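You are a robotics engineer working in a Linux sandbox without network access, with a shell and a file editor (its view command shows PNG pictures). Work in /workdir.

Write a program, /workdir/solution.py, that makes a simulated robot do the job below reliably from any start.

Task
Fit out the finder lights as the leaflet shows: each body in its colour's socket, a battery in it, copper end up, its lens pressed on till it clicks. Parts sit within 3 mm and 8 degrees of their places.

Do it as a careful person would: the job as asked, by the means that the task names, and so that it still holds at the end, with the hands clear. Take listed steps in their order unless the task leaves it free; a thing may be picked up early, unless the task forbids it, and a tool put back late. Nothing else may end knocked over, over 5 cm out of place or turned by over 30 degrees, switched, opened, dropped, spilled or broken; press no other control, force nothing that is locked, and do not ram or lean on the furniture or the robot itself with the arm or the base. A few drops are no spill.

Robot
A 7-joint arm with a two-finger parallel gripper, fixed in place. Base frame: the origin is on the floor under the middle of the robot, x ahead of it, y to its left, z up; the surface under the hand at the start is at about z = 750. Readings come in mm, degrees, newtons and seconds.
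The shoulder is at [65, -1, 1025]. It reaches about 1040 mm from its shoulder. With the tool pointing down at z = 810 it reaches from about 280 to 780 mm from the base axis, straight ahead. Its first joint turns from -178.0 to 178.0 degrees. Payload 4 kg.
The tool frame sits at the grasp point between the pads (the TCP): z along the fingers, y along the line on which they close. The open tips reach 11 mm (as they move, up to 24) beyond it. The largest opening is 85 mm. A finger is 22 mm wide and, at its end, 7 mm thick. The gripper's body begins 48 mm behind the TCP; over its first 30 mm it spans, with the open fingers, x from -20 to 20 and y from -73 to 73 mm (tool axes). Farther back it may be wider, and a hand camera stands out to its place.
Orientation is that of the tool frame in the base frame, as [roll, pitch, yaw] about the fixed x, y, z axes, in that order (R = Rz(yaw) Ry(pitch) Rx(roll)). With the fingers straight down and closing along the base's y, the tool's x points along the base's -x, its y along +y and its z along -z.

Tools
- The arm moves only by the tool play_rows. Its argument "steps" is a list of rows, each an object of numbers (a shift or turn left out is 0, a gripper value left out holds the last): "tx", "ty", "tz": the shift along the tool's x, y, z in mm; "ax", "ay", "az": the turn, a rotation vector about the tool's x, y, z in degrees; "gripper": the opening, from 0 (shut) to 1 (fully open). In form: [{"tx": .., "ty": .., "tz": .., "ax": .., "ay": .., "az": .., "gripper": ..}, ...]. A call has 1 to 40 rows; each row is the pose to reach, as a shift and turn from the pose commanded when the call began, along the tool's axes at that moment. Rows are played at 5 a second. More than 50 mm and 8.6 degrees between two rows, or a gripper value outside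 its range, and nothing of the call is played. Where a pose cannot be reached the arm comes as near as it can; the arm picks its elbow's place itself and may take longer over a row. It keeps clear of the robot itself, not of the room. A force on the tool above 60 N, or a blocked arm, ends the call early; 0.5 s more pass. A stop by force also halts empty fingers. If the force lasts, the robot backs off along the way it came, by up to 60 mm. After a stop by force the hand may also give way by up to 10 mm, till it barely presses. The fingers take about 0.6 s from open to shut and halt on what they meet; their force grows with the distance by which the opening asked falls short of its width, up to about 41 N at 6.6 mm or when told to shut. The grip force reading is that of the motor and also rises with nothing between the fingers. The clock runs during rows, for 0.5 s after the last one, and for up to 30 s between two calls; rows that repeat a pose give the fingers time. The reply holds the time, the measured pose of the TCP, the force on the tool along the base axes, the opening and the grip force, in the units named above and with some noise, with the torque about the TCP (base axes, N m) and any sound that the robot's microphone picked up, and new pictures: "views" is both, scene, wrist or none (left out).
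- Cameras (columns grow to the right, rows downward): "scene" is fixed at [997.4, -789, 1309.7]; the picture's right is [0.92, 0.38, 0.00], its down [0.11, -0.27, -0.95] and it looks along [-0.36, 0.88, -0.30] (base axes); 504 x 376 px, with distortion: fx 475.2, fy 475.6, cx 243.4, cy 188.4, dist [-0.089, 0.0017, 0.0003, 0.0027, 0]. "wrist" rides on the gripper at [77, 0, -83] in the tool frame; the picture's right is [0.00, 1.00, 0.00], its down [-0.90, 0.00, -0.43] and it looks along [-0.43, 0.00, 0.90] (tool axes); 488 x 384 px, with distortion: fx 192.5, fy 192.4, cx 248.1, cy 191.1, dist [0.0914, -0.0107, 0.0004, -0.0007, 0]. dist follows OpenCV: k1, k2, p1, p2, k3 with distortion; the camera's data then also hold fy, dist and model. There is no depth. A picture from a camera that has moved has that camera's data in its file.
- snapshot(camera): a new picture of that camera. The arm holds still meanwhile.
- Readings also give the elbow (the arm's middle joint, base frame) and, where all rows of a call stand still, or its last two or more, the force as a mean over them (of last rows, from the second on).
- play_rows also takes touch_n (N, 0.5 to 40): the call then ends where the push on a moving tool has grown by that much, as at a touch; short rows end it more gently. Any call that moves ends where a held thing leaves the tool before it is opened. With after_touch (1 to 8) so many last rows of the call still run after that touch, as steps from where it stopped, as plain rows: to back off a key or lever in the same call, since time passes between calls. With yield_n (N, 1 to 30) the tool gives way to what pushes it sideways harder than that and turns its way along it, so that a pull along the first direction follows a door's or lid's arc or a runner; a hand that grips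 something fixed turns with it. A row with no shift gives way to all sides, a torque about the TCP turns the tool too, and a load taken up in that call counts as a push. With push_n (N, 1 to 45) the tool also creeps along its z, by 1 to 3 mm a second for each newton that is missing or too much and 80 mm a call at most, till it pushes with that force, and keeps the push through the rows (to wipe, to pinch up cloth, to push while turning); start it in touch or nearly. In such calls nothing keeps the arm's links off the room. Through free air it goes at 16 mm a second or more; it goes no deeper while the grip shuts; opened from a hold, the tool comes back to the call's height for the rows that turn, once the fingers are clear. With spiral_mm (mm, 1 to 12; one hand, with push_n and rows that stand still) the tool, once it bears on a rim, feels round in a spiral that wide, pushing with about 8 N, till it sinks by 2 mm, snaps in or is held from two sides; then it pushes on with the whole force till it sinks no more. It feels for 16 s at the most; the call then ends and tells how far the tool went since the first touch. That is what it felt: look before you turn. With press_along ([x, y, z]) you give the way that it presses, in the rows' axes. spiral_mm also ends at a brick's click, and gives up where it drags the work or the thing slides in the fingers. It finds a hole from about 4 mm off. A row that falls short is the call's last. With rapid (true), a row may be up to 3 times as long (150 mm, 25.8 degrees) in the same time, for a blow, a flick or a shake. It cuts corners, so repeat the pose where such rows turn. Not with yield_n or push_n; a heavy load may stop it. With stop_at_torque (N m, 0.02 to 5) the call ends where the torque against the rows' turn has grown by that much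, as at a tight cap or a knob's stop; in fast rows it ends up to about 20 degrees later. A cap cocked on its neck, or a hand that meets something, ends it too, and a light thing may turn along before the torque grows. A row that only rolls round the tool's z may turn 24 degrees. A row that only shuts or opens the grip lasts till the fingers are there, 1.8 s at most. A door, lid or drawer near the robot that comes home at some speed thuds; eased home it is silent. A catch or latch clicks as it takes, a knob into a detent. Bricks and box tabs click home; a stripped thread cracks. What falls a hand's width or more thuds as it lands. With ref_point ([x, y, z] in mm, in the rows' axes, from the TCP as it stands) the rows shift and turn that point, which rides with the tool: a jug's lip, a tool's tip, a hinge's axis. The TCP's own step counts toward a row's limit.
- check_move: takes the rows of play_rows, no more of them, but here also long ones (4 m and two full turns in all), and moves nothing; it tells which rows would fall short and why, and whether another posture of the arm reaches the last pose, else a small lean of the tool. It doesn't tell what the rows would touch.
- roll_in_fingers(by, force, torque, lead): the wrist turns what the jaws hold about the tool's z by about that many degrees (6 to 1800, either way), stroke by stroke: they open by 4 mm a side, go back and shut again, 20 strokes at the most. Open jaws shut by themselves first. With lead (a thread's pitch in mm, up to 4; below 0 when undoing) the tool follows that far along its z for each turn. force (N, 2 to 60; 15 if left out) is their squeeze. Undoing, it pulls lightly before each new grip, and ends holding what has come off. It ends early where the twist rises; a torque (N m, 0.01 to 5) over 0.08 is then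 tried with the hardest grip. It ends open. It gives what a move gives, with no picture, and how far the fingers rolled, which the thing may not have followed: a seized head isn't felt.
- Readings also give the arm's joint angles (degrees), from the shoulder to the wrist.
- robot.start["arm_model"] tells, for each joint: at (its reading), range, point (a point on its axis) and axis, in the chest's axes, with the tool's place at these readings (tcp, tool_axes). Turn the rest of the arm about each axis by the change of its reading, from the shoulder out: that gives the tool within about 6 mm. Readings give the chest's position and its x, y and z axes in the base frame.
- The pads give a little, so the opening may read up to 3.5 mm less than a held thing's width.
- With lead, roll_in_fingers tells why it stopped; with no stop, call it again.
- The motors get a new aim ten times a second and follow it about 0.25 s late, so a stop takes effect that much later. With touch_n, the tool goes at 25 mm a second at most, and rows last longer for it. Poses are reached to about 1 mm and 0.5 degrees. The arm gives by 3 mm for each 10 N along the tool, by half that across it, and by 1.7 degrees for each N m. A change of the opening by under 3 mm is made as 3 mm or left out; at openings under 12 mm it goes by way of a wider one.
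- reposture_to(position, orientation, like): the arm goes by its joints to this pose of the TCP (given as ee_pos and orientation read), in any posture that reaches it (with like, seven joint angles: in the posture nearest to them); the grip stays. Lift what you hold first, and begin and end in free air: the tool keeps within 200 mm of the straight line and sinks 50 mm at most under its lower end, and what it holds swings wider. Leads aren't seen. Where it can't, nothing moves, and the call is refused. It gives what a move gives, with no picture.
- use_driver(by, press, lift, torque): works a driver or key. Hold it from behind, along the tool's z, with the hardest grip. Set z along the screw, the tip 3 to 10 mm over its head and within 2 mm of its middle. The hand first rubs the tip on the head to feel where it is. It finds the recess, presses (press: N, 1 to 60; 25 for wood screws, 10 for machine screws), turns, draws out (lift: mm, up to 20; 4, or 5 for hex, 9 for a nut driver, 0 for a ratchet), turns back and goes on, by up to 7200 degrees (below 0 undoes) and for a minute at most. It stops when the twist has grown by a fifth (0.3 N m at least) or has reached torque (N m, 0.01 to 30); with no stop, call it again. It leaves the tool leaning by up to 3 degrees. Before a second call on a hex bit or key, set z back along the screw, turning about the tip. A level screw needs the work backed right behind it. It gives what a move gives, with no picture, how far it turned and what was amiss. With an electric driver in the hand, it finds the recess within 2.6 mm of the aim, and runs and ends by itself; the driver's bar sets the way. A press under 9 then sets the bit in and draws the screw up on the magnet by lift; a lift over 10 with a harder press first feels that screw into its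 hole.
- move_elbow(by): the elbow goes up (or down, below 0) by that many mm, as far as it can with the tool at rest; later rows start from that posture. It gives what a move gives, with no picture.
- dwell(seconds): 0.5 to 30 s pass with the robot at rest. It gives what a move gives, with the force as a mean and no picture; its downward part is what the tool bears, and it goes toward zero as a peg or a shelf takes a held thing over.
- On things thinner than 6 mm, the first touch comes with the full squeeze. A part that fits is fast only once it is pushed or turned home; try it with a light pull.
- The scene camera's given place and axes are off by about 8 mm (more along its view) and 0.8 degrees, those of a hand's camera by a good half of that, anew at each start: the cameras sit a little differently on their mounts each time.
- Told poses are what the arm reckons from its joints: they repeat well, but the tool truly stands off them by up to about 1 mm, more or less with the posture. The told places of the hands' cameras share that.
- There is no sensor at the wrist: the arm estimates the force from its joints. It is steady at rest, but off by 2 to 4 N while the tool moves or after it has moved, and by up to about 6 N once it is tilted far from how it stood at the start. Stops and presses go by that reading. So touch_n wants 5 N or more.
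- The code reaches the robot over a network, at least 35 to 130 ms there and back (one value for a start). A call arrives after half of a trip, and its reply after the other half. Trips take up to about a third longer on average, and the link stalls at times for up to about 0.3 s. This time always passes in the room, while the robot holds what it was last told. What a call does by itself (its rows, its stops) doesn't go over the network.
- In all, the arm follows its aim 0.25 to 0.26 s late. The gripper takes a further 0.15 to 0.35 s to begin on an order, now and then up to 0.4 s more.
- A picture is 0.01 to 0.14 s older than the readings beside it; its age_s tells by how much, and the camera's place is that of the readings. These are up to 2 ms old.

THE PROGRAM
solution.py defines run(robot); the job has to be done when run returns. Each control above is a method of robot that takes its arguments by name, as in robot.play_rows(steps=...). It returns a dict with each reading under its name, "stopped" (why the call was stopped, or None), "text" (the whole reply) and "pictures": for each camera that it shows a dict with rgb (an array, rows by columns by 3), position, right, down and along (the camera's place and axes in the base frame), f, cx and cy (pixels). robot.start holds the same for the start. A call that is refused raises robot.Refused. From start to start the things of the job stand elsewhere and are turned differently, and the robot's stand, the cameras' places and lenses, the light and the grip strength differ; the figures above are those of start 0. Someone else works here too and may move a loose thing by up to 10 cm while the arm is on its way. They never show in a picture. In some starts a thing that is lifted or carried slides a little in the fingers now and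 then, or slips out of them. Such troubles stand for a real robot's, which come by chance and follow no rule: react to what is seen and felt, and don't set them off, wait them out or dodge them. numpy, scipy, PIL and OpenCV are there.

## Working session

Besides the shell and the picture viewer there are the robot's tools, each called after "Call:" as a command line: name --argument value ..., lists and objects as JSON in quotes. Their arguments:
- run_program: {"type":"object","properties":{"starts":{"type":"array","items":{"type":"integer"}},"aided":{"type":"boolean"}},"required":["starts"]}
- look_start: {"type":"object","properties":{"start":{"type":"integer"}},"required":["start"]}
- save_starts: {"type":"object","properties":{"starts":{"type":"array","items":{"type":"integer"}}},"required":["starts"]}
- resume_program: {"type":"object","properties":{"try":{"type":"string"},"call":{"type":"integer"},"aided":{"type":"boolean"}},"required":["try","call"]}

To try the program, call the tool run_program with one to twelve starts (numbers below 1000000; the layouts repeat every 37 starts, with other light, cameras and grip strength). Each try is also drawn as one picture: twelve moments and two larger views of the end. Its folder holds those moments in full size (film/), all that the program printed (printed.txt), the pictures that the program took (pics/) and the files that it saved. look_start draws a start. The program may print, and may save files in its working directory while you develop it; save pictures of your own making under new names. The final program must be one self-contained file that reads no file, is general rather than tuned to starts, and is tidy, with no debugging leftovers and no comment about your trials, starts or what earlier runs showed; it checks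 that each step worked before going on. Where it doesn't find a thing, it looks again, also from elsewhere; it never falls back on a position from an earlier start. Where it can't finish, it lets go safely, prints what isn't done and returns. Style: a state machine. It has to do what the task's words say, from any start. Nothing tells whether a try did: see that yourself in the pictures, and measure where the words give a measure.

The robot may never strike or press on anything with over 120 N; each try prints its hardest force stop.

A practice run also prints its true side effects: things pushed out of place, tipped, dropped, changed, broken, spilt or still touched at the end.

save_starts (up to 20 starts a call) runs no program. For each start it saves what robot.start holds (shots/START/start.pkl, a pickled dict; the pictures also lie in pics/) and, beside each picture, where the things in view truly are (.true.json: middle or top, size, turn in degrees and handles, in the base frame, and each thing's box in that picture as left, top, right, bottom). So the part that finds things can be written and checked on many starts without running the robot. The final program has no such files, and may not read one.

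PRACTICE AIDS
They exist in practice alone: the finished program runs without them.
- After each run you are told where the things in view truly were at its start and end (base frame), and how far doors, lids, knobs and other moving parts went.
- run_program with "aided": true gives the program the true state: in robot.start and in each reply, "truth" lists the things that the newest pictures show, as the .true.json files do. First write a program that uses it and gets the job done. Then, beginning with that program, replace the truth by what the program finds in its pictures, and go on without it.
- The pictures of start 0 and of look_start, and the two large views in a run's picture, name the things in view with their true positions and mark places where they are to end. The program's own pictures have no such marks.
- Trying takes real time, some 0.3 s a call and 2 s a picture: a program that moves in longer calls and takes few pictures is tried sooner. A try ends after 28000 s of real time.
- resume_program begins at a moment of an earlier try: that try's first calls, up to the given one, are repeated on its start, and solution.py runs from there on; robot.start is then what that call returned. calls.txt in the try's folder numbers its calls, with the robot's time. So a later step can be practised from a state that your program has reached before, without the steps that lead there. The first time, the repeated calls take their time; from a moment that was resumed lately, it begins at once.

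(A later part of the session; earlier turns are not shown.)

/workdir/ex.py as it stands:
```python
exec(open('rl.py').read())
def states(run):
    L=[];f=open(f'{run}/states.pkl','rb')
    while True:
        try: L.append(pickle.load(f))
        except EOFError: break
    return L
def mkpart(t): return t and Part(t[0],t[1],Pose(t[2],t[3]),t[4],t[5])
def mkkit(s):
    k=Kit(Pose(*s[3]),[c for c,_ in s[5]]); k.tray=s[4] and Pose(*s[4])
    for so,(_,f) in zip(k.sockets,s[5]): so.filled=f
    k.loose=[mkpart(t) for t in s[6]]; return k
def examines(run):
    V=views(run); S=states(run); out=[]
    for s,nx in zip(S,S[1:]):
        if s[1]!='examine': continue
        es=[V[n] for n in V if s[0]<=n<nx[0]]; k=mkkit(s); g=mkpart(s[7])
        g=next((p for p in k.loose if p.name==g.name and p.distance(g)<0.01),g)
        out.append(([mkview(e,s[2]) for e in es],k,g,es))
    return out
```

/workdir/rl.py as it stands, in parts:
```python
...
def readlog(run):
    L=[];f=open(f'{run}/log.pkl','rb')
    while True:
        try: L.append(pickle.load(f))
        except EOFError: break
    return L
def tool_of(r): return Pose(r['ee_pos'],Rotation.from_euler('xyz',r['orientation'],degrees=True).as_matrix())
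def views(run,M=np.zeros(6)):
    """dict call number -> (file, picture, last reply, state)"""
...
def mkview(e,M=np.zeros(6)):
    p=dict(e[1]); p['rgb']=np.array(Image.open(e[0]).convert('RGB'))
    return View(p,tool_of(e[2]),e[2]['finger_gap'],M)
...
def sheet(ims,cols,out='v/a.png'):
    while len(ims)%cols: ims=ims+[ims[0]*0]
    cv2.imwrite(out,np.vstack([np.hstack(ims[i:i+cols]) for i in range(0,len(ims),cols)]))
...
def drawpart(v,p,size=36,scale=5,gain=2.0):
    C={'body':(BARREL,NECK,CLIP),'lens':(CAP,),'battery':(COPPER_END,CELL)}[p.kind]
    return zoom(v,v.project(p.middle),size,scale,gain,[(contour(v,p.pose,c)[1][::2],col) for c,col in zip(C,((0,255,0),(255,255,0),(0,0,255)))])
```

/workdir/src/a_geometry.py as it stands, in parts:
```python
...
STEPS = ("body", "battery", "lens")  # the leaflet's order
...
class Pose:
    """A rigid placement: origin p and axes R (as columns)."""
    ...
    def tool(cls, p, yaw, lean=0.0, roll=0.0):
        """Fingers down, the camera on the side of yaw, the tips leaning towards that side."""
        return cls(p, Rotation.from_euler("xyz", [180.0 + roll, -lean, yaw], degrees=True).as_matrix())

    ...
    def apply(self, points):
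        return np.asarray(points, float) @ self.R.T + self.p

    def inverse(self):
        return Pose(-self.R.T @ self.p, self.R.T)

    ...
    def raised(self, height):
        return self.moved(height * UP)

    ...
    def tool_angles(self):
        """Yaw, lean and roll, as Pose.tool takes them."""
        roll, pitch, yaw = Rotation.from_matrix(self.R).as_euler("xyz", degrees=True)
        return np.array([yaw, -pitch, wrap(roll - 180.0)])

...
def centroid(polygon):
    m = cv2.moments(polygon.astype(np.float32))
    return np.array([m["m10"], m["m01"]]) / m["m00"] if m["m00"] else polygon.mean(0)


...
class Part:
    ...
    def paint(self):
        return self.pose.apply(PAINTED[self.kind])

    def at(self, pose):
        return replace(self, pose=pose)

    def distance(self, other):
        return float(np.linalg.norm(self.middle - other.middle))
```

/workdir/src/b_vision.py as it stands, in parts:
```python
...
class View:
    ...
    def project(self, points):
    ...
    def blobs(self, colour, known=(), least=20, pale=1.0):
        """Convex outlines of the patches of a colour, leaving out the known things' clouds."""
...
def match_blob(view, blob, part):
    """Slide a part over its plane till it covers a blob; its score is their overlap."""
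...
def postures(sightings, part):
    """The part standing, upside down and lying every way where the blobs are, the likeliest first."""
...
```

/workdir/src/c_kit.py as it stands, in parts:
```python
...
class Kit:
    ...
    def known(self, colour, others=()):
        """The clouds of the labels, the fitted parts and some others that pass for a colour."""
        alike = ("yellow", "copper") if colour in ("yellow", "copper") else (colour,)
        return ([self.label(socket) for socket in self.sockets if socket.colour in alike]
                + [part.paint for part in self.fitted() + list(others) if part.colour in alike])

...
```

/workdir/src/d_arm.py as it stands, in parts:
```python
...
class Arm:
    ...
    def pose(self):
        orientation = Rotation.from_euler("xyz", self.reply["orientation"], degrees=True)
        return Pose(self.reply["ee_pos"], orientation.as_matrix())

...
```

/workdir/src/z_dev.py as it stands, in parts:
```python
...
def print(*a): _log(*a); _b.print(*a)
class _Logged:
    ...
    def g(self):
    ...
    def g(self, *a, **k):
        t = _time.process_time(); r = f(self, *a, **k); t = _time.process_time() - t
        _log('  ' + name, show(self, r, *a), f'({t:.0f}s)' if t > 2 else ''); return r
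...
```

Call:
run_program --starts '[5,12,17]' --aided true

```text
start 5: the program ran to its end; ended at 724 s after 451 calls; force stops 0; side effects: none; picture: runs/012_start5/film.png
truly, at the start (base frame, mm): red light body middle [502.0, 459.0, 774.0], turned -55.0 degrees; battery middle [438.0, 338.0, 778.0], turned 0.0 degrees; yellow light body middle [440.0, 426.0, 774.0], turned -140.0 degrees; battery middle [438.0, 294.0, 778.0], turned 0.0 degrees; green light body middle [563.0, 490.0, 774.0], turned -10.0 degrees; battery middle [438.0, 250.0, 778.0], turned 0.0 degrees; blue light body middle [440.0, 487.0, 774.0], turned -110.0 degrees; battery middle [438.0, 206.0, 778.0], turned 0.0 degrees; purple light body middle [563.0, 425.0, 774.0], turned -165.0 degrees; battery middle [438.0, 162.0, 778.0], turned 0.0 degrees; red lens middle [438.0, 72.0, 767.0], turned 0.0 degrees; yellow lens middle [562.0, 12.0, 767.0], turned 0.0 degrees; green lens middle [438.0, 12.0, 767.0], turned 0.0 degrees; blue lens middle [500.0, 42.0, 767.0], turned 0.0 degrees; purple lens middle [562.0, 72.0, 767.0], turned 0.0 degrees; charging dock middle [552.0, 250.0, 769.0], turned -90.0 degrees
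truly, at the end (base frame, mm): red light body middle [556.0, 347.0, 786.0], turned -90.0 degrees; yellow light body middle [556.0, 299.0, 786.0], turned -91.0 degrees; blue light body middle [556.0, 203.0, 786.0], turned -89.0 degrees; purple light body middle [556.0, 154.0, 786.0], turned -92.0 degrees; battery middle [534.0, 155.0, 805.0], turned 79.0 degrees; red lens middle [554.0, 347.0, 815.0], turned 0.0 degrees; yellow lens middle [553.0, 299.0, 815.0], turned -45.0 degrees; green lens middle [553.0, 251.0, 815.0], turned 45.0 degrees; blue lens middle [553.0, 203.0, 815.0], turned 0.0 degrees; purple lens middle [562.0, 72.0, 767.0], turned 0.0 degrees; charging dock middle [553.0, 251.0, 769.0], turned -90.0 degrees; kit tray middle [500.0, 250.0, 760.0], turned -90.0 degrees; pen button middle [637.0, 33.0, 755.0], slid to -0.0 (shut 0.0, open 5.0); full paper roll middle [768.0, 283.0, 778.0], turned 60.0 degrees; ballpoint pen middle [704.0, 52.0, 755.0], turned -73.0 degrees; printer feed button middle [798.0, 163.0, 796.0], slid to -0.0 (shut 0.0, open 2.0)
truly, parts that move: pen button slides from 0 (shut) to 5 (open) mm: -0 at the start, -0 to -0 on the way, -0 at the end; printer feed button slides from 0 (shut) to 2 (open) mm: -0 at the start, -0 to -0 on the way, -0 at the end
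Not done: the purple light lacks its battery, lens. too many attempts to find the part
t 724 {'survey': 12, 'examine': 17, 'approach': 2, 'grasp': 2, 'align': 4, 'insert': 2, 'set_down': 1, 'recover': 2}

start 12: the program ran to its end; ended at 493 s after 297 calls; force stops 0; side effects: none; picture: runs/012_start12/film.png
truly, at the start (base frame, mm): red light body middle [136.0, 574.0, 774.0], turned -10.0 degrees; battery middle [177.0, 443.0, 778.0], turned 45.0 degrees; yellow light body middle [115.0, 506.0, 774.0], turned -95.0 degrees; battery middle [208.0, 412.0, 778.0], turned 45.0 degrees; green light body middle [157.0, 639.0, 774.0], turned 35.0 degrees; battery middle [239.0, 381.0, 778.0], turned 45.0 degrees; blue light body middle [73.0, 550.0, 774.0], turned -65.0 degrees; battery middle [270.0, 349.0, 778.0], turned 45.0 degrees; purple light body middle [203.0, 593.0, 774.0], turned -120.0 degrees; battery middle [301.0, 318.0, 778.0], turned 45.0 degrees; red lens middle [365.0, 255.0, 767.0], turned 45.0 degrees; yellow lens middle [495.0, 300.0, 767.0], turned 45.0 degrees; green lens middle [407.0, 212.0, 767.0], turned 45.0 degrees; blue lens middle [430.0, 277.0, 767.0], turned 45.0 degrees; purple lens middle [452.0, 342.0, 767.0], turned 45.0 degrees; charging dock middle [319.0, 461.0, 769.0], turned -45.0 degrees
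truly, at the end (base frame, mm): red light body middle [254.0, 532.0, 786.0], turned -44.0 degrees; yellow light body middle [288.0, 498.0, 786.0], turned -45.0 degrees; green light body middle [322.0, 464.0, 786.0], turned -45.0 degrees; blue light body middle [356.0, 430.0, 786.0], turned -43.0 degrees; purple light body middle [390.0, 397.0, 786.0], turned -45.0 degrees; red lens middle [252.0, 531.0, 815.0], turned 43.0 degrees; yellow lens middle [286.0, 496.0, 815.0], turned 0.0 degrees; green lens middle [320.0, 463.0, 815.0], turned 90.0 degrees; blue lens middle [354.0, 429.0, 815.0], turned 45.0 degrees; purple lens middle [389.0, 395.0, 815.0], turned 45.0 degrees; charging dock middle [320.0, 462.0, 769.0], turned -45.0 degrees; kit tray middle [283.0, 425.0, 760.0], turned -45.0 degrees; pen button middle [533.0, 368.0, 755.0], slid to -0.0 (shut 0.0, open 5.0); full paper roll middle [449.0, 637.0, 778.0], turned 105.0 degrees; ballpoint pen middle [567.0, 428.0, 755.0], turned -28.0 degrees; label printer middle [594.0, 598.0, 775.0], turned -35.0 degrees
truly, parts that move: pen button slides from 0 (shut) to 5 (open) mm: -0 at the start, -0 to -0 on the way, -0 at the end
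All five lights are fitted out.
t 493 {'survey': 3, 'examine': 1, 'approach': 3, 'grasp': 3, 'align': 3, 'recover': 3}

start 17: the program ran to its end; ended at 701 s after 454 calls; force stops 0; side effects: none; picture: runs/012_start17/film.png
truly, at the start (base frame, mm): red light body middle [242.0, 680.0, 774.0], turned -10.0 degrees; battery middle [283.0, 549.0, 778.0], turned 45.0 degrees; yellow light body middle [222.0, 612.0, 774.0], turned -95.0 degrees; battery middle [314.0, 518.0, 778.0], turned 45.0 degrees; green light body middle [263.0, 745.0, 774.0], turned 35.0 degrees; battery middle [345.0, 486.0, 778.0], turned 45.0 degrees; blue light body middle [179.0, 656.0, 774.0], turned -65.0 degrees; battery middle [376.0, 455.0, 778.0], turned 45.0 degrees; purple light body middle [309.0, 699.0, 774.0], turned -120.0 degrees; battery middle [407.0, 424.0, 778.0], turned 45.0 degrees; red lens middle [471.0, 361.0, 767.0], turned 45.0 degrees; yellow lens middle [601.0, 406.0, 767.0], turned 45.0 degrees; green lens middle [513.0, 318.0, 767.0], turned 45.0 degrees; blue lens middle [536.0, 383.0, 767.0], turned 45.0 degrees; purple lens middle [559.0, 448.0, 767.0], turned 45.0 degrees
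truly, at the end (base frame, mm): red light body middle [361.0, 638.0, 786.0], turned -43.0 degrees; yellow light body middle [394.0, 604.0, 786.0], turned -43.0 degrees; green light body middle [428.0, 570.0, 786.0], turned -43.0 degrees; blue light body middle [462.0, 536.0, 786.0], turned -43.0 degrees; purple light body middle [495.0, 502.0, 786.0], turned -44.0 degrees; battery middle [494.0, 500.0, 798.0], turned 45.0 degrees; red lens middle [359.0, 636.0, 815.0], turned 45.0 degrees; yellow lens middle [393.0, 602.0, 815.0], turned 90.0 degrees; green lens middle [426.0, 569.0, 815.0], turned 90.0 degrees; blue lens middle [461.0, 535.0, 815.0], turned 45.0 degrees; purple lens middle [547.0, 405.0, 767.0], turned -50.0 degrees; charging dock middle [426.0, 568.0, 769.0], turned -45.0 degrees; kit tray middle [389.0, 531.0, 760.0], turned -45.0 degrees; pen button middle [639.0, 474.0, 755.0], slid to -0.0 (shut 0.0, open 5.0); full paper roll middle [555.0, 743.0, 778.0], turned 105.0 degrees; ballpoint pen middle [673.0, 534.0, 755.0], turned -28.0 degrees
truly, parts that move: pen button slides from 0 (shut) to 5 (open) mm: -0 at the start, -0 to -0 on the way, -0 at the end
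Not done: the purple light lacks its lens. too many attempts to pick up the part
t 701 {'survey': 4, 'examine': 11, 'approach': 13, 'grasp': 10, 'align': 2, 'insert': -1, 'set_down': 8, 'recover': 3}
```

```bash
cd /workdir && W=150 python3 chk.py runs/012_start5 | head -70
```

```text
== runs/012_start5
  [69] green body | CHAOS drop green body at [-236.69   63.05  100.39]
  [69] green body | !! Stopped chaos
  [72] recover
  [187] battery seat | CHAOS drop battery at [ 95.62  -9.9  128.69]
  [187] battery seat | !! Stopped chaos
  [190] recover
  [192] battery seat | tray [ -0.36 -53.81 -29.95] loose 5 min 0.77 unsure [] missing ['battery']
  [192] battery seat | lead battery [491.8 122.  745.9] tilt 0 head 0.0 s 0.76
  [198] battery seat | measure battery [491.8 122.  745.9] tilt 0 head 0.0 s 0.76 -> battery [489.6 138.4 759.4] tilt 90 head -88.2 s 0.61 (3s)
  [204] battery seat | plan battery seat False [-88.25 -30.  ] rel -0 w 14.0 o 22
  [210] set_down
  [210] battery seat | resting [-200.37   30.02   36.28] [-2.5  59.04] tilt 0
  [210] battery seat | feel 6 left 4.3 side [0.24 0.12] F [1.4, 2.0, 0.7]
  [230] battery seat | see_in_hand True d [-3.61  1.17  4.02] rot [-0.78  2.07  0.  ] s 0.80 gap 14.1
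  [232] battery seat | feel 8 left 27.6 side [0.56 0.12] F [-0.4, 1.1, 1.7]
  [234] battery seat | see_in_hand True d [ 1.5   1.65 -0.62] rot [-1.28  4.95 -0.01] s 0.65 gap 14.1
  [236] battery seat | feel 8 left 21.7 side [ 2.48 -0.44] F [1.8, 0.6, 0.4]
  [238] battery seat | see_in_hand True d [ 9.95  2.31 -7.83] rot [-1.75  7.05 -0.01] s 0.44 gap 14.1
  [240] battery seat | feel 8 left 21.3 side [0.18 0.01] F [-0.1, 0.2, 1.3]
  [242] battery seat | see_in_hand True d [ 18.25   2.56 -16.36] rot [-2.08  9.69 -0.03] s 0.47 gap 14.1 (3s)
  [247] battery seat | shows_seated False battery [0. 0. 0.] s 0.00
  [247] battery seat | shows_seated False battery [ 0.1   0.09 -0.2 ] s 0.00
  [247] battery seat | shows_seated False battery [-0.01  0.14  2.49] s 0.04
  [247] battery seat | shows_seated False battery [0. 0. 0.] s 0.00
  [255] battery seat | tray [  0.03 -53.42 -30.2 ] loose 7 min 0.48 unsure ['battery', 'battery'] missing []
  [261] battery seat | measure battery [542.9 164.5 775.6] tilt 0 head 95.0 s 0.51 -> None (3s)
  [267] battery seat | measure battery [544.  137.5 775.6] tilt 0 head -95.5 s 0.48 -> None (4s)
  [273] battery seat | tray [  0.03 -53.42 -30.2 ] loose 7 min 0.53 unsure ['purple lens', 'battery', 'battery'] missing []
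  [279] battery seat | measure battery [546.6 156.2 775.6] tilt 0 head 73.3 s 0.53 -> None (3s)
  [285] battery seat | measure battery [545.4 136.2 775.6] tilt 0 head -78.2 s 0.64 -> None (3s)
  [291] battery seat | tray [  0.03 -53.42 -30.2 ] loose 6 min 0.46 unsure ['green lens', 'battery'] missing []
  [297] battery seat | measure battery [544.5 143.4 775.6] tilt 0 head -82.3 s 0.59 -> None (4s)
  [303] battery seat | tray [  0.03 -53.42 -30.2 ] loose 7 min 0.47 unsure ['battery', 'battery'] missing []
  [309] battery seat | measure battery [546.6 162.  775.6] tilt 0 head 80.1 s 0.51 -> None (3s)
  [315] battery seat | measure battery [546.4 136.6 775.6] tilt 0 head -81.3 s 0.47 -> None (3s)
  [321] battery seat | tray [  0.03 -53.42 -30.2 ] loose 7 min 0.46 unsure ['battery', 'battery'] missing []
  [327] battery seat | measure battery [544.1 162.3 775.6] tilt 0 head 90.2 s 0.52 -> None (3s)
  [333] battery seat | measure battery [544.  134.1 775.6] tilt 0 head -89.1 s 0.46 -> None (3s)
  [339] battery seat | tray [  0.03 -53.42 -30.2 ] loose 6 min 0.53 unsure ['battery'] missing []
  [345] battery seat | measure battery [543.1 164.8 775.6] tilt 0 head 95.0 s 0.53 -> None (3s)
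  [351] battery seat | tray [  0.03 -53.42 -30.2 ] loose 6 min 0.61 unsure ['purple lens', 'battery'] missing []
  [357] battery seat | measure battery [545.6 137.  775.6] tilt 0 head -78.4 s 0.61 -> None (2s)
  [363] battery seat | tray [  0.03 -53.42 -30.2 ] loose 6 min 0.45 unsure ['green lens', 'battery'] missing []
  [369] battery seat | measure battery [544.3 143.4 775.6] tilt 0 head -82.7 s 0.66 -> None (2s)
  [375] battery seat | tray [  0.03 -53.42 -30.2 ] loose 7 min 0.49 unsure ['battery', 'battery'] missing []
  [381] battery seat | measure battery [546.3 161.8 775.6] tilt 0 head 80.1 s 0.52 -> None (3s)
  [387] battery seat | measure battery [545.9 136.1 775.6] tilt 0 head -81.3 s 0.49 -> None (3s)
  [393] battery seat | !! GiveUp too many attempts to find the part
  [451] blue lens | Not done: the purple light lacks its battery, lens. too many attempts to find the part
```

```bash
cd /workdir && W=150 python3 chk.py runs/012_start12 runs/012_start17 | head -90
```

```text
== runs/012_start12
  [87] blue body | CHAOS drop blue body at [-121.35  -35.98  106.29]
  [87] blue body | !! Stopped chaos
  [90] recover
  [163] battery seat | CHAOS drop battery at [ -0.66 -60.88 128.99]
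  [163] battery seat | !! Stopped chaos
  [166] recover
  [215] red lens | CHAOS drop red lens at [178.23 -59.72 101.19]
  [215] red lens | !! Stopped chaos
  [218] recover
== runs/012_start17
  [60] yellow body | CHAOS drop yellow body at [-138.32  -42.28  106.79]
  [60] yellow body | !! Stopped chaos
  [63] recover
  [133] purple body | find_again None
  [135] purple body | tray [ -0.37 -53.69 -29.57] loose 11 min 0.64 unsure ['battery'] missing []
  [176] battery seat | CHAOS drop battery at [-43.19 -60.76 128.69]
  [176] battery seat | !! Stopped chaos
  [179] recover
  [292] purple lens | CHAOS drop purple lens at [137.51  31.59 110.79]
  [292] purple lens | !! Stopped chaos
  [295] recover
  [303] purple lens | find_again purple lens [572.1 426.1 764.2] tilt 0 head -38.8 s 0.52 off 5.6 turned 0.0
  [305] purple lens | measure purple lens [572.1 426.1 764.2] tilt 0 head -38.8 s 0.52 -> purple lens [571.1 425.5 764.2] tilt 90 head 131.9 s 0.84
  [311] purple lens | plan purple lens seat False [41.91 -0.  ] rel -90 w 27.0 o 37
  [316] set_down
  [316] purple lens | resting [200.46  57.57  22.61] [40.02 -0.  ] tilt 90
  [316] purple lens | feel 6 left 1.8 side [0.24 0.22] F [-1.9, -1.4, 2.8]
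  [322] purple lens | measure purple lens [562.4 422.7 765.8] tilt 90 head 130.0 s 1.00 -> purple lens [557.2 418.2 764.2] tilt 90 head 130.6 s 0.89
  [328] purple lens | plan purple lens seat False [-49.38  15.  ] rel 180 w 26.0 o 40
  [333] set_down
  [333] purple lens | see_in_hand True d [1.45 1.09 2.59] rot [-0.02  0.49  0.06] s 0.92 gap 26.0
  [333] purple lens | resting [198.26  42.56  28.76] [40.02 14.51] tilt 90
  [333] purple lens | feel 6 left 1.5 side [0.02 0.16] F [1.5, 0.4, 3.8]
  [340] purple lens | measure purple lens [562.6 422.3 761.5] tilt 90 head -140.0 s 0.92 -> purple lens [561.5 423.  764.3] tilt 90 head -141.5 s 0.86
  [346] purple lens | plan purple lens seat False [38.53 15.  ] rel -180 w 26.0 o 40
  [351] set_down
  [351] purple lens | resting [199.82  45.4   26.58] [40.02 14.91] tilt 90
  [351] purple lens | feel 6 left 1.6 side [-0.39  0.36] F [1.3, 1.0, 2.5]
  [357] purple lens | measure purple lens [562.  422.3 763.9] tilt 90 head -139.9 s 0.94 -> purple lens [562.4 422.7 764.3] tilt 90 head -139.5 s 0.90
  [363] purple lens | plan purple lens seat False [40.48 20.  ] rel -180 w 26.0 o 40
  [368] set_down
  [368] purple lens | resting [199.33  30.87  28.38] [39.93 20.53] tilt 90
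  [368] purple lens | feel 6 left 1.8 side [0.44 0.38] F [0.6, -1.3, 3.9]
  [374] purple lens | measure purple lens [553.7 413.1 762.7] tilt 90 head -140.2 s 0.75 -> purple lens [554.2 414.6 764.1] tilt 90 head -140.1 s 0.89
  [380] purple lens | plan purple lens seat False [39.87 20.  ] rel -180 w 26.0 o 40
  [385] set_down
  [385] purple lens | resting [199.26  30.94  28.95] [39.93 21.11] tilt 90
  [385] purple lens | feel 6 left 2.0 side [0.04 0.27] F [0.9, -0.7, 3.5]
  [391] purple lens | measure purple lens [553.4 413.9 761.9] tilt 90 head -140.0 s 0.70 -> purple lens [553.4 414.  764.2] tilt 90 head -139.9 s 0.86
  [397] purple lens | plan purple lens seat False [40.12 20.  ] rel -180 w 26.0 o 40
  [402] set_down
  [402] purple lens | resting [199.29  18.39  27.94] [39.83 19.97] tilt 90
  [402] purple lens | feel 6 left 1.4 side [-0.39  0.16] F [-2.1, -1.4, 5.5]
  [408] purple lens | measure purple lens [544.4 404.3 763.4] tilt 90 head -140.1 s 0.61 -> purple lens [544.6 404.9 764.1] tilt 90 head -139.5 s 0.87
  [414] purple lens | plan purple lens seat False [40.51 20.  ] rel 180 w 26.0 o 40
  [419] set_down
  [419] purple lens | resting [199.44  18.54  27.69] [39.83 20.32] tilt 90
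  [419] purple lens | feel 6 left 1.8 side [0.39 0.26] F [0.2, -0.5, 4.4]
  [425] purple lens | measure purple lens [544.3 404.6 763. ] tilt 90 head -140.0 s 0.68 -> purple lens [544.1 407.  764.2] tilt 90 head -139.7 s 0.88
  [431] purple lens | plan purple lens seat False [40.35 20.  ] rel -180 w 26.0 o 40
  [436] set_down
  [436] purple lens | resting [199.46  18.77  27.17] [39.83 19.92] tilt 90
  [436] purple lens | feel 6 left 1.7 side [ 0.32 -0.09] F [-0.4, -1.1, 6.0]
  [442] purple lens | measure purple lens [545.8 403.9 763.5] tilt 90 head -140.3 s 0.68 -> purple lens [545.8 404.1 764.2] tilt 90 head -139.3 s 0.87
  [448] purple lens | !! GiveUp too many attempts to pick up the part
  [454] purple lens | Not done: the purple light lacks its lens. too many attempts to pick up the part
```

```bash
cd /workdir && awk '/^\[198\]/{p=1} /^\[247\]/{p=0} p' runs/012_start5/debug.txt | cut -c1-150 | grep -v "dock\|shows_col"; cat > t9.py <<'EOF'
exec(open('ex.py').read())
run=sys.argv[1]; lo,hi=int(sys.argv[2]),int(sys.argv[3])
V=views(run); S=states(run)
ims=[]
for n in V:
    if lo<=n<hi:
        e=V[n]
        s=[s for s in S if s[0]<=n][-1]; nx=[s for s in S if s[0]>n][0]
        v=mkview(e,s[2]); g=mkpart(s[7])
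        if e[3] in('examine','approach'): p=min([mkpart(t) for t in nx[6] if t[0]==g.kind and t[1]==g.colour]+[g.at(g.pose.raised(15))],key=lambda p:p.distance(g))
        elif e[3] in('align','set_down'): h=mkpart(nx[8] or s[8]); p=h.at(v.tool@h.pose)
        else: p=g
        T=[t for t in e[4] or [] if p.kind in t['name'] and np.linalg.norm(t['centre']-p.middle)<30]
        print(n,e[3],p.middle,round(p.pose.tilt),[(t['centre'],t.get('tilt')) for t in T])
        im=drawpart(v,p,size=50,scale=3,gain=1.6); cv2.putText(im,f'{n} {e[3]}',(4,16),0,.55,(0,255,255),1); ims.append(im)
sheet(ims,4)
EOF
cp t9.py seq.py; python3 seq.py runs/012_start5 198 244
```

```text
[198] examine
  measure battery [491.8 122.  745.9] tilt 0 head 0.0 s 0.76 -> battery [489.6 138.4 759.4] tilt 90 head -88.2 s 0.61 (3s)
[204] approach
  plan battery seat False [-88.25 -30.  ] rel -0 w 14.0 o 22 
  find_again battery [489.3 140.4 759.3] tilt 90 head -88.3 s 0.78 off 2.0 turned 0.1 
[207] grasp
  feel 9 left 0.5 side [-0.11 -0.04] F [-1.0, 0.4, 2.5] 
[210] set_down
  see_in_hand True d [ 0.18 -0.45 -0.04] rot [0.07 0.96 0.12] s 0.72 gap 14.1 
  resting [-200.37   30.02   36.28] [-2.5  59.04] tilt 0 
  feel 6 left 4.3 side [0.24 0.12] F [1.4, 2.0, 0.7] 
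[217] examine
  measure battery [549.9 448.5 773.7] tilt 0 head -2.5 s 0.72 -> battery [549.2 447.6 773.1] tilt 0 head -0.0 s 0.88 
[225] approach
  plan battery seat True [-0.18 -0.  ] rel -0 w 14.0 o 28 
  find_again battery [549.  447.5 773. ] tilt 0 head -0.0 s 1.00 off 0.3 turned 0.0 
[227] grasp
  feel 9 left -0.4 side [-0.16 -0.3 ] F [0.6, 1.6, 2.2] 
[230] align
  see_in_hand True d [-3.61  1.17  4.02] rot [-0.78  2.07  0.  ] s 0.80 gap 14.1 
[232] insert
  feel 8 left 27.6 side [0.56 0.12] F [-0.4, 1.1, 1.7] 
[234] align
  see_in_hand True d [ 1.5   1.65 -0.62] rot [-1.28  4.95 -0.01] s 0.65 gap 14.1 
[236] insert
  feel 8 left 21.7 side [ 2.48 -0.44] F [1.8, 0.6, 0.4] 
[238] align
  see_in_hand True d [ 9.95  2.31 -7.83] rot [-1.75  7.05 -0.01] s 0.44 gap 14.1 
[240] insert
  feel 8 left 21.3 side [0.18 0.01] F [-0.1, 0.2, 1.3] 
[242] align
  see_in_hand True d [ 18.25   2.56 -16.36] rot [-2.08  9.69 -0.03] s 0.47 gap 14.1 (3s)
[244] insert
  feel 8 left 2.8 side [0.22 0.15] F [-0.5, 1.4, 6.6] 
199 examine [491.82 122.   760.86] 0 [([489.0, 139.0, 761.0], 90)]
201 examine [491.82 122.   760.86] 0 [([489.0, 139.0, 761.0], 90)]
203 examine [491.82 122.   760.86] 0 [([489.0, 139.0, 761.0], 90)]
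206 approach [489.26 140.38 759.32] 90 [([489.0, 139.0, 761.0], 90)]
211 set_down [489.62 140.04 834.02] 90 [([490.0, 139.0, 835.0], 90)]
220 examine [549.25 447.65 773.07] 0 [([548.0, 449.0, 776.0], 0)]
222 examine [549.25 447.65 773.07] 0 [([548.0, 449.0, 776.0], 0)]
224 examine [549.25 447.65 773.07] 0 [([548.0, 449.0, 776.0], 0)]
226 approach [548.97 447.5  773.05] 0 [([548.0, 449.0, 776.0], 0)]
231 align [493.29 151.19 844.89] 2 [([496.0, 153.0, 852.0], 1)]
235 align [503.06 151.85 852.07] 3 [([501.0, 154.0, 855.0], 2)]
239 align [506.14 152.17 853.84] 2 [([494.0, 155.0, 851.0], 14)]
243 align [506.17 152.05 855.22] 3 [([484.0, 155.0, 846.0], 19)]
```

View /workdir/v/a.png

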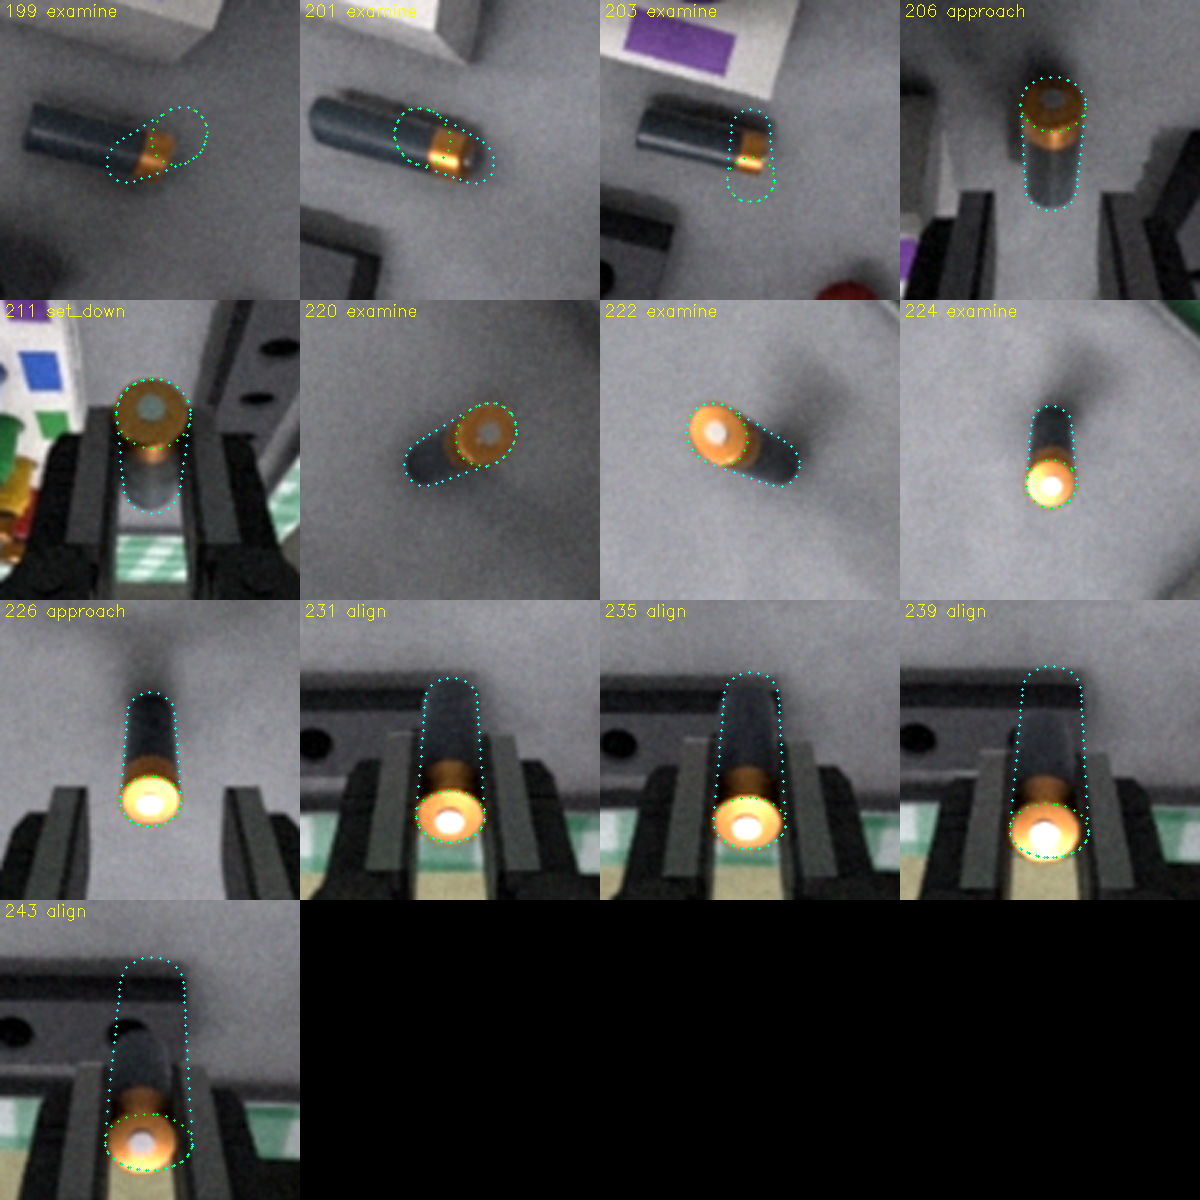

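```bash
cd /workdir && grep -A1 "align" runs/012_start5/debug.txt | grep see_in | cut -c1-110 | sed -n 6,10p; cat > t9.py <<'EOF'
exec(open('ex.py').read())
import collections
for run in sorted(glob.glob('runs/009_*')+glob.glob('runs/01[012]_*')):
    L=readlog(run); ref=None; loose=None; last=None
    for e in L:
        n,name,kw,r,state=e[:5]
        if 'ee_pos' in r:
            if name=='play_rows' and kw['steps'][-1].get('gripper')==0 and state in('grasp','pick') and r['finger_gap']>10 and loose:
                tool=tool_of(r); t=min(loose,key=lambda t:np.linalg.norm(t['centre']-tool.p)); ref=(t['name'],tool.inverse().apply(t['centre']),t.get('tilt',0),tool)
            last=r
        if r.get('truth'):
            loose=[t for t in r['truth'] if any(k in t['name'] for k in('body','lens','battery')) and 'centre' in t]
            if ref and last['finger_gap']>10:
                tool=tool_of(last); c=[t for t in loose if t['name']==ref[0]]
                if c:
                    t=min(c,key=lambda t:np.linalg.norm(t['centre']-tool.p)); d=tool.inverse().apply(t['centre'])-ref[1]
                    if 2.2<np.linalg.norm(d)<20 or (t.get('tilt',0)>2 and not ref[2]): print(run[5:],n,state,ref[0],'lean',round(tool.tool_angles()[1]),d.round(1),'tilt',t.get('tilt'))
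                ref=None
EOF
python3 t9.py
```

```text
  see_in_hand True d [-1.02  0.44  1.48] rot [-0.03  0.92 -0.  ] s 0.71 gap 14.1 
  see_in_hand True d [-0.54  0.81  1.41] rot [-0.18  1.84  0.  ] s 0.71 gap 14.1 
  see_in_hand True d [-0.71  0.96  0.97] rot [-0.26  1.72  0.  ] s 0.69 gap 14.1 
  see_in_hand True d [0.26 0.05 0.1 ] rot [0.25 1.82 0.  ] s 0.63 gap 13.5 
  see_in_hand True d [-3.61  1.17  4.02] rot [-0.78  2.07  0.  ] s 0.80 gap 14.1 
009_start11 85 grasp purple light body lean 5 [ 0.2  2.2 -1. ] tilt 0
009_start13 43 grasp yellow light body lean 0 [-0.2 -2.  -1. ] tilt 0
009_start14 38 grasp yellow light body lean 0 [-0.2 -2.  -1. ] tilt 0
009_start14 80 grasp purple light body lean 0 [-1.  -1.7 -1. ] tilt 0
009_start15 195 grasp green lens lean 0 [0.4 2.2 0. ] tilt 0
009_start16 23 grasp red light body lean 0 [-0.4 -2.  -1. ] tilt 0
009_start18 54 grasp green light body lean 15 [ 0.6  2.  -0.9] tilt 0
009_start2 25 grasp red light body lean 0 [ 0.3 -2.2  0. ] tilt 0
009_start2 73 grasp blue light body lean 0 [ 0.2 -2.2 -1. ] tilt 0
009_start9 189 grasp yellow lens lean 0 [ 0.7 -2.1  0. ] tilt 1
012_start17 315 grasp purple lens lean 0 [-1.5 -1.4 -2. ] tilt 90
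012_start17 435 grasp purple lens lean 20 [-0.  -0.6 -2.1] tilt 90
```

```bash
cd /workdir && sed -i 's/if ref and last\[.finger_gap.\]>10:/if ref and last["finger_gap"]>10 and state!="grasp":/; s/if 2.2<np.linalg.norm(d)<20/if 2.4<np.linalg.norm(d[[0,2]])<20/' t9.py && python3 t9.py; ls -d runs/009* runs/01[012]* | wc -l
```

```text
009_start12 214 align blue lens lean 0 [-0.4 -0.3 -4.2] tilt 0
009_start16 39 align yellow light body lean 0 [ 1.  -1.  -4.1] tilt 2
009_start8 23 align red light body lean 0 [-0.3 -1.6 -3.1] tilt 2
009_start8 83 align purple light body lean 5 [-0.2  1.9 -2.5] tilt 2
012_start17 316 set_down purple lens lean 0 [-1.5 -1.6 -2.4] tilt 90
012_start17 436 set_down purple lens lean 20 [ 0.3 -0.1 -2.8] tilt 90
33
```

```bash
cd /workdir && cat > t9.py <<'EOF'
exec(open('ex.py').read())
A=[]
for run in sorted(glob.glob('runs/00[4-9]_*')+glob.glob('runs/01[012]_*')):
    try: L=readlog(run)
    except Exception: continue
    ref=None; loose=None; last=None; prev=None
    for e in L:
        if len(e)<5: break
        n,name,kw,r,state=e[:5]
        if 'ee_pos' in r:
            if name=='play_rows' and kw['steps'][-1].get('gripper')==0 and state in('grasp','pick') and r['finger_gap']>10 and loose and ref is None:
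                tool=tool_of(r); t=min(loose,key=lambda t:np.linalg.norm(t['centre']-tool.p)); ref=(t['name'],tool.inverse().apply(t['centre']),t.get('tilt',0),tool)
            last=r
        if r.get('truth'):
            loose=[t for t in r['truth'] if any(k in t['name'] for k in('body','lens','battery')) and 'centre' in t]
            if ref and state!="grasp":
                tool=tool_of(last); c=[t for t in loose if t['name']==ref[0]]
                if c and not ref[2]:
                    t=min(c,key=lambda t:np.linalg.norm(t['centre']-tool.p)); d=tool.inverse().apply(t['centre'])-ref[1]
                    if np.linalg.norm(d)<20:
                        A.append((ref[0].split()[-1],d,t.get('tilt',0)))
                        if abs(d[0])>1.6 or abs(d[2]+.7)>1.6 or t.get('tilt',0)>2: print(run[5:],n,state,ref[0],'lean',round(tool.tool_angles()[1]),d.round(1),'tilt',t.get('tilt'))
                ref=None
for k in STEPS:
    d=np.array([a[1] for a in A if a[0]==k]); print(k,len(d),np.median(d,0),d.std(0),np.bincount([a[2] for a in A if a[0]==k]))
EOF
python3 t9.py
```

```text
008_start5 54 align green light body lean 5 [-2.4  0.8 -3.4] tilt 2
008_start5 174 align red lens lean 0 [-0.7  0.5 -3.7] tilt 0
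009_start12 214 align blue lens lean 0 [-0.4 -0.3 -4.2] tilt 0
009_start15 109 align battery lean 0 [-0.4 -0.6  0.9] tilt 1
009_start16 39 align yellow light body lean 0 [ 1.  -1.  -4.1] tilt 2
009_start8 23 align red light body lean 0 [-0.3 -1.6 -3.1] tilt 2
009_start8 83 align purple light body lean 5 [-0.2  1.9 -2.5] tilt 2
011_start1 117 align battery lean 0 [-0.2  0.2  0.9] tilt 1
011_start1 141 align battery lean 0 [-0.1 -0.2  1. ] tilt 1
011_start35 197 align battery lean 0 [0.4 1.1 0.9] tilt 1
011_start9 78 align green light body lean 5 [ 1.6 -1.  -0.4] tilt 0
012_start5 163 align battery lean 0 [-0.3  0.2  1. ] tilt 1
body 146 [ 0.16 -0.05 -0.57] [0.59 1.09 0.6 ] [104  37   5]
battery 111 [ 0.05 -0.    0.29] [0.41 0.64 0.33] [23 75 13]
lens 101 [ 0.   -0.08 -0.3 ] [0.5  1.06 0.67] [75 26]
```

```bash
cd /workdir && cat > t9.py <<'EOF'
exec(open('ex.py').read())
E=examines('runs/012_start5'); vs,k,g,es=E[7]
print(g.name,g.middle,[(t['centre'],t.get('tilt')) for t in es[0][4] if t['name']=='battery'])
others=[p for p in k.loose if p is not g]; print([(p.name,p.middle) for p in others])
si=[]
for v in vs:
    ex=v.project(g.paint.mean(0))
    near=[(v,b) for b in v.blobs(g.colour,k.known(g.colour,others),least=12) if np.linalg.norm(centroid(b)-ex)<60]
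    print([(centroid(b)-ex,cv2.contourArea(b.astype(np.float32))) for _,b in near])
    si+=sorted(near,key=lambda s:-match_blob(*s,g).score)[:1]
for p in postures(si,g)[:4]: print(p.middle,p.pose.tilt,p.score)
t=Part('battery','copper',Pose([534,155,782]))
sheet([drawpart(v,t,50,4,1.5) for v in vs],3)
EOF
python3 t9.py
```

```text
battery [549.87 448.54 773.67] [([554.0, 346.0, 798.0], 0), ([552.0, 299.0, 798.0], 0), ([552.0, 251.0, 798.0], 0), ([552.0, 201.0, 798.0], 0), ([548.0, 449.0, 776.0], 0)]
[('red lens', array([438.16,  71.26, 765.35])), ('yellow lens', array([562.12,  10.63, 765.33])), ('green lens', array([437.89,  11.08, 765.35])), ('blue lens', array([500.28,  40.65, 765.34])), ('purple lens', array([562.29,  70.6 , 765.33]))]
[(array([0.85, 1.16]), 398.5397325134836)]
[(array([0.22, 1.16]), 385.7398156737909)]
[(array([0.11, 1.22]), 272.13955322280526)]
[549.34 447.63 773.39] 0.00011459665254114654 0.6747029300155295
[561.96 458.21 790.08] 89.99999999999999 0.49507718295573216
[564.85 453.26 790.08] 89.99999999999999 0.4813166671288004
[557.57 433.39 790.06] 89.99999999999999 0.4741830643506182
```

View /workdir/v/a.png

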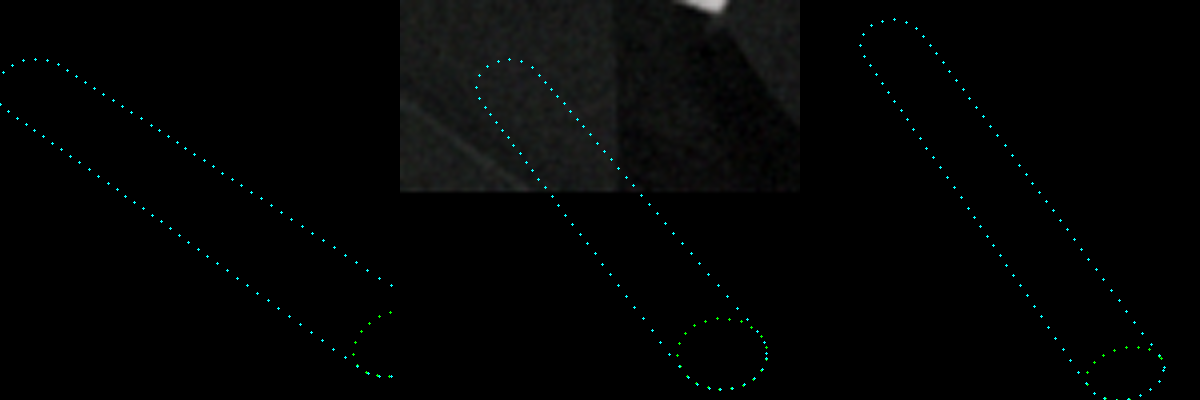

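```bash
cd /workdir && sed -i 's/E\[7\]/E[8]/' t9.py && python3 t9.py | grep -v lens
```

```text
battery [542.94 164.49 775.61] [([554.0, 346.0, 798.0], 0), ([552.0, 299.0, 798.0], 0), ([552.0, 251.0, 798.0], 0), ([552.0, 201.0, 798.0], 0), ([534.0, 155.0, 805.0], 34)]
[(array([42.27, -4.4 ]), 413.6398400878534)]
[(array([ 6.86, -0.42]), 580.9396195984446)]
[(array([18.56, 23.48]), 353.2394677735865)]
[543.65 150.28 800.24] 0.00011459665254114654 0.5660992071330838
[559.12 155.93 816.89] 89.99999999999999 0.4997181101988588
[551.93 164.65 816.88] 89.99999999999999 0.4936084695417385
[556.35 160.97 816.9 ] 89.99999999999999 0.4774891467700894
```

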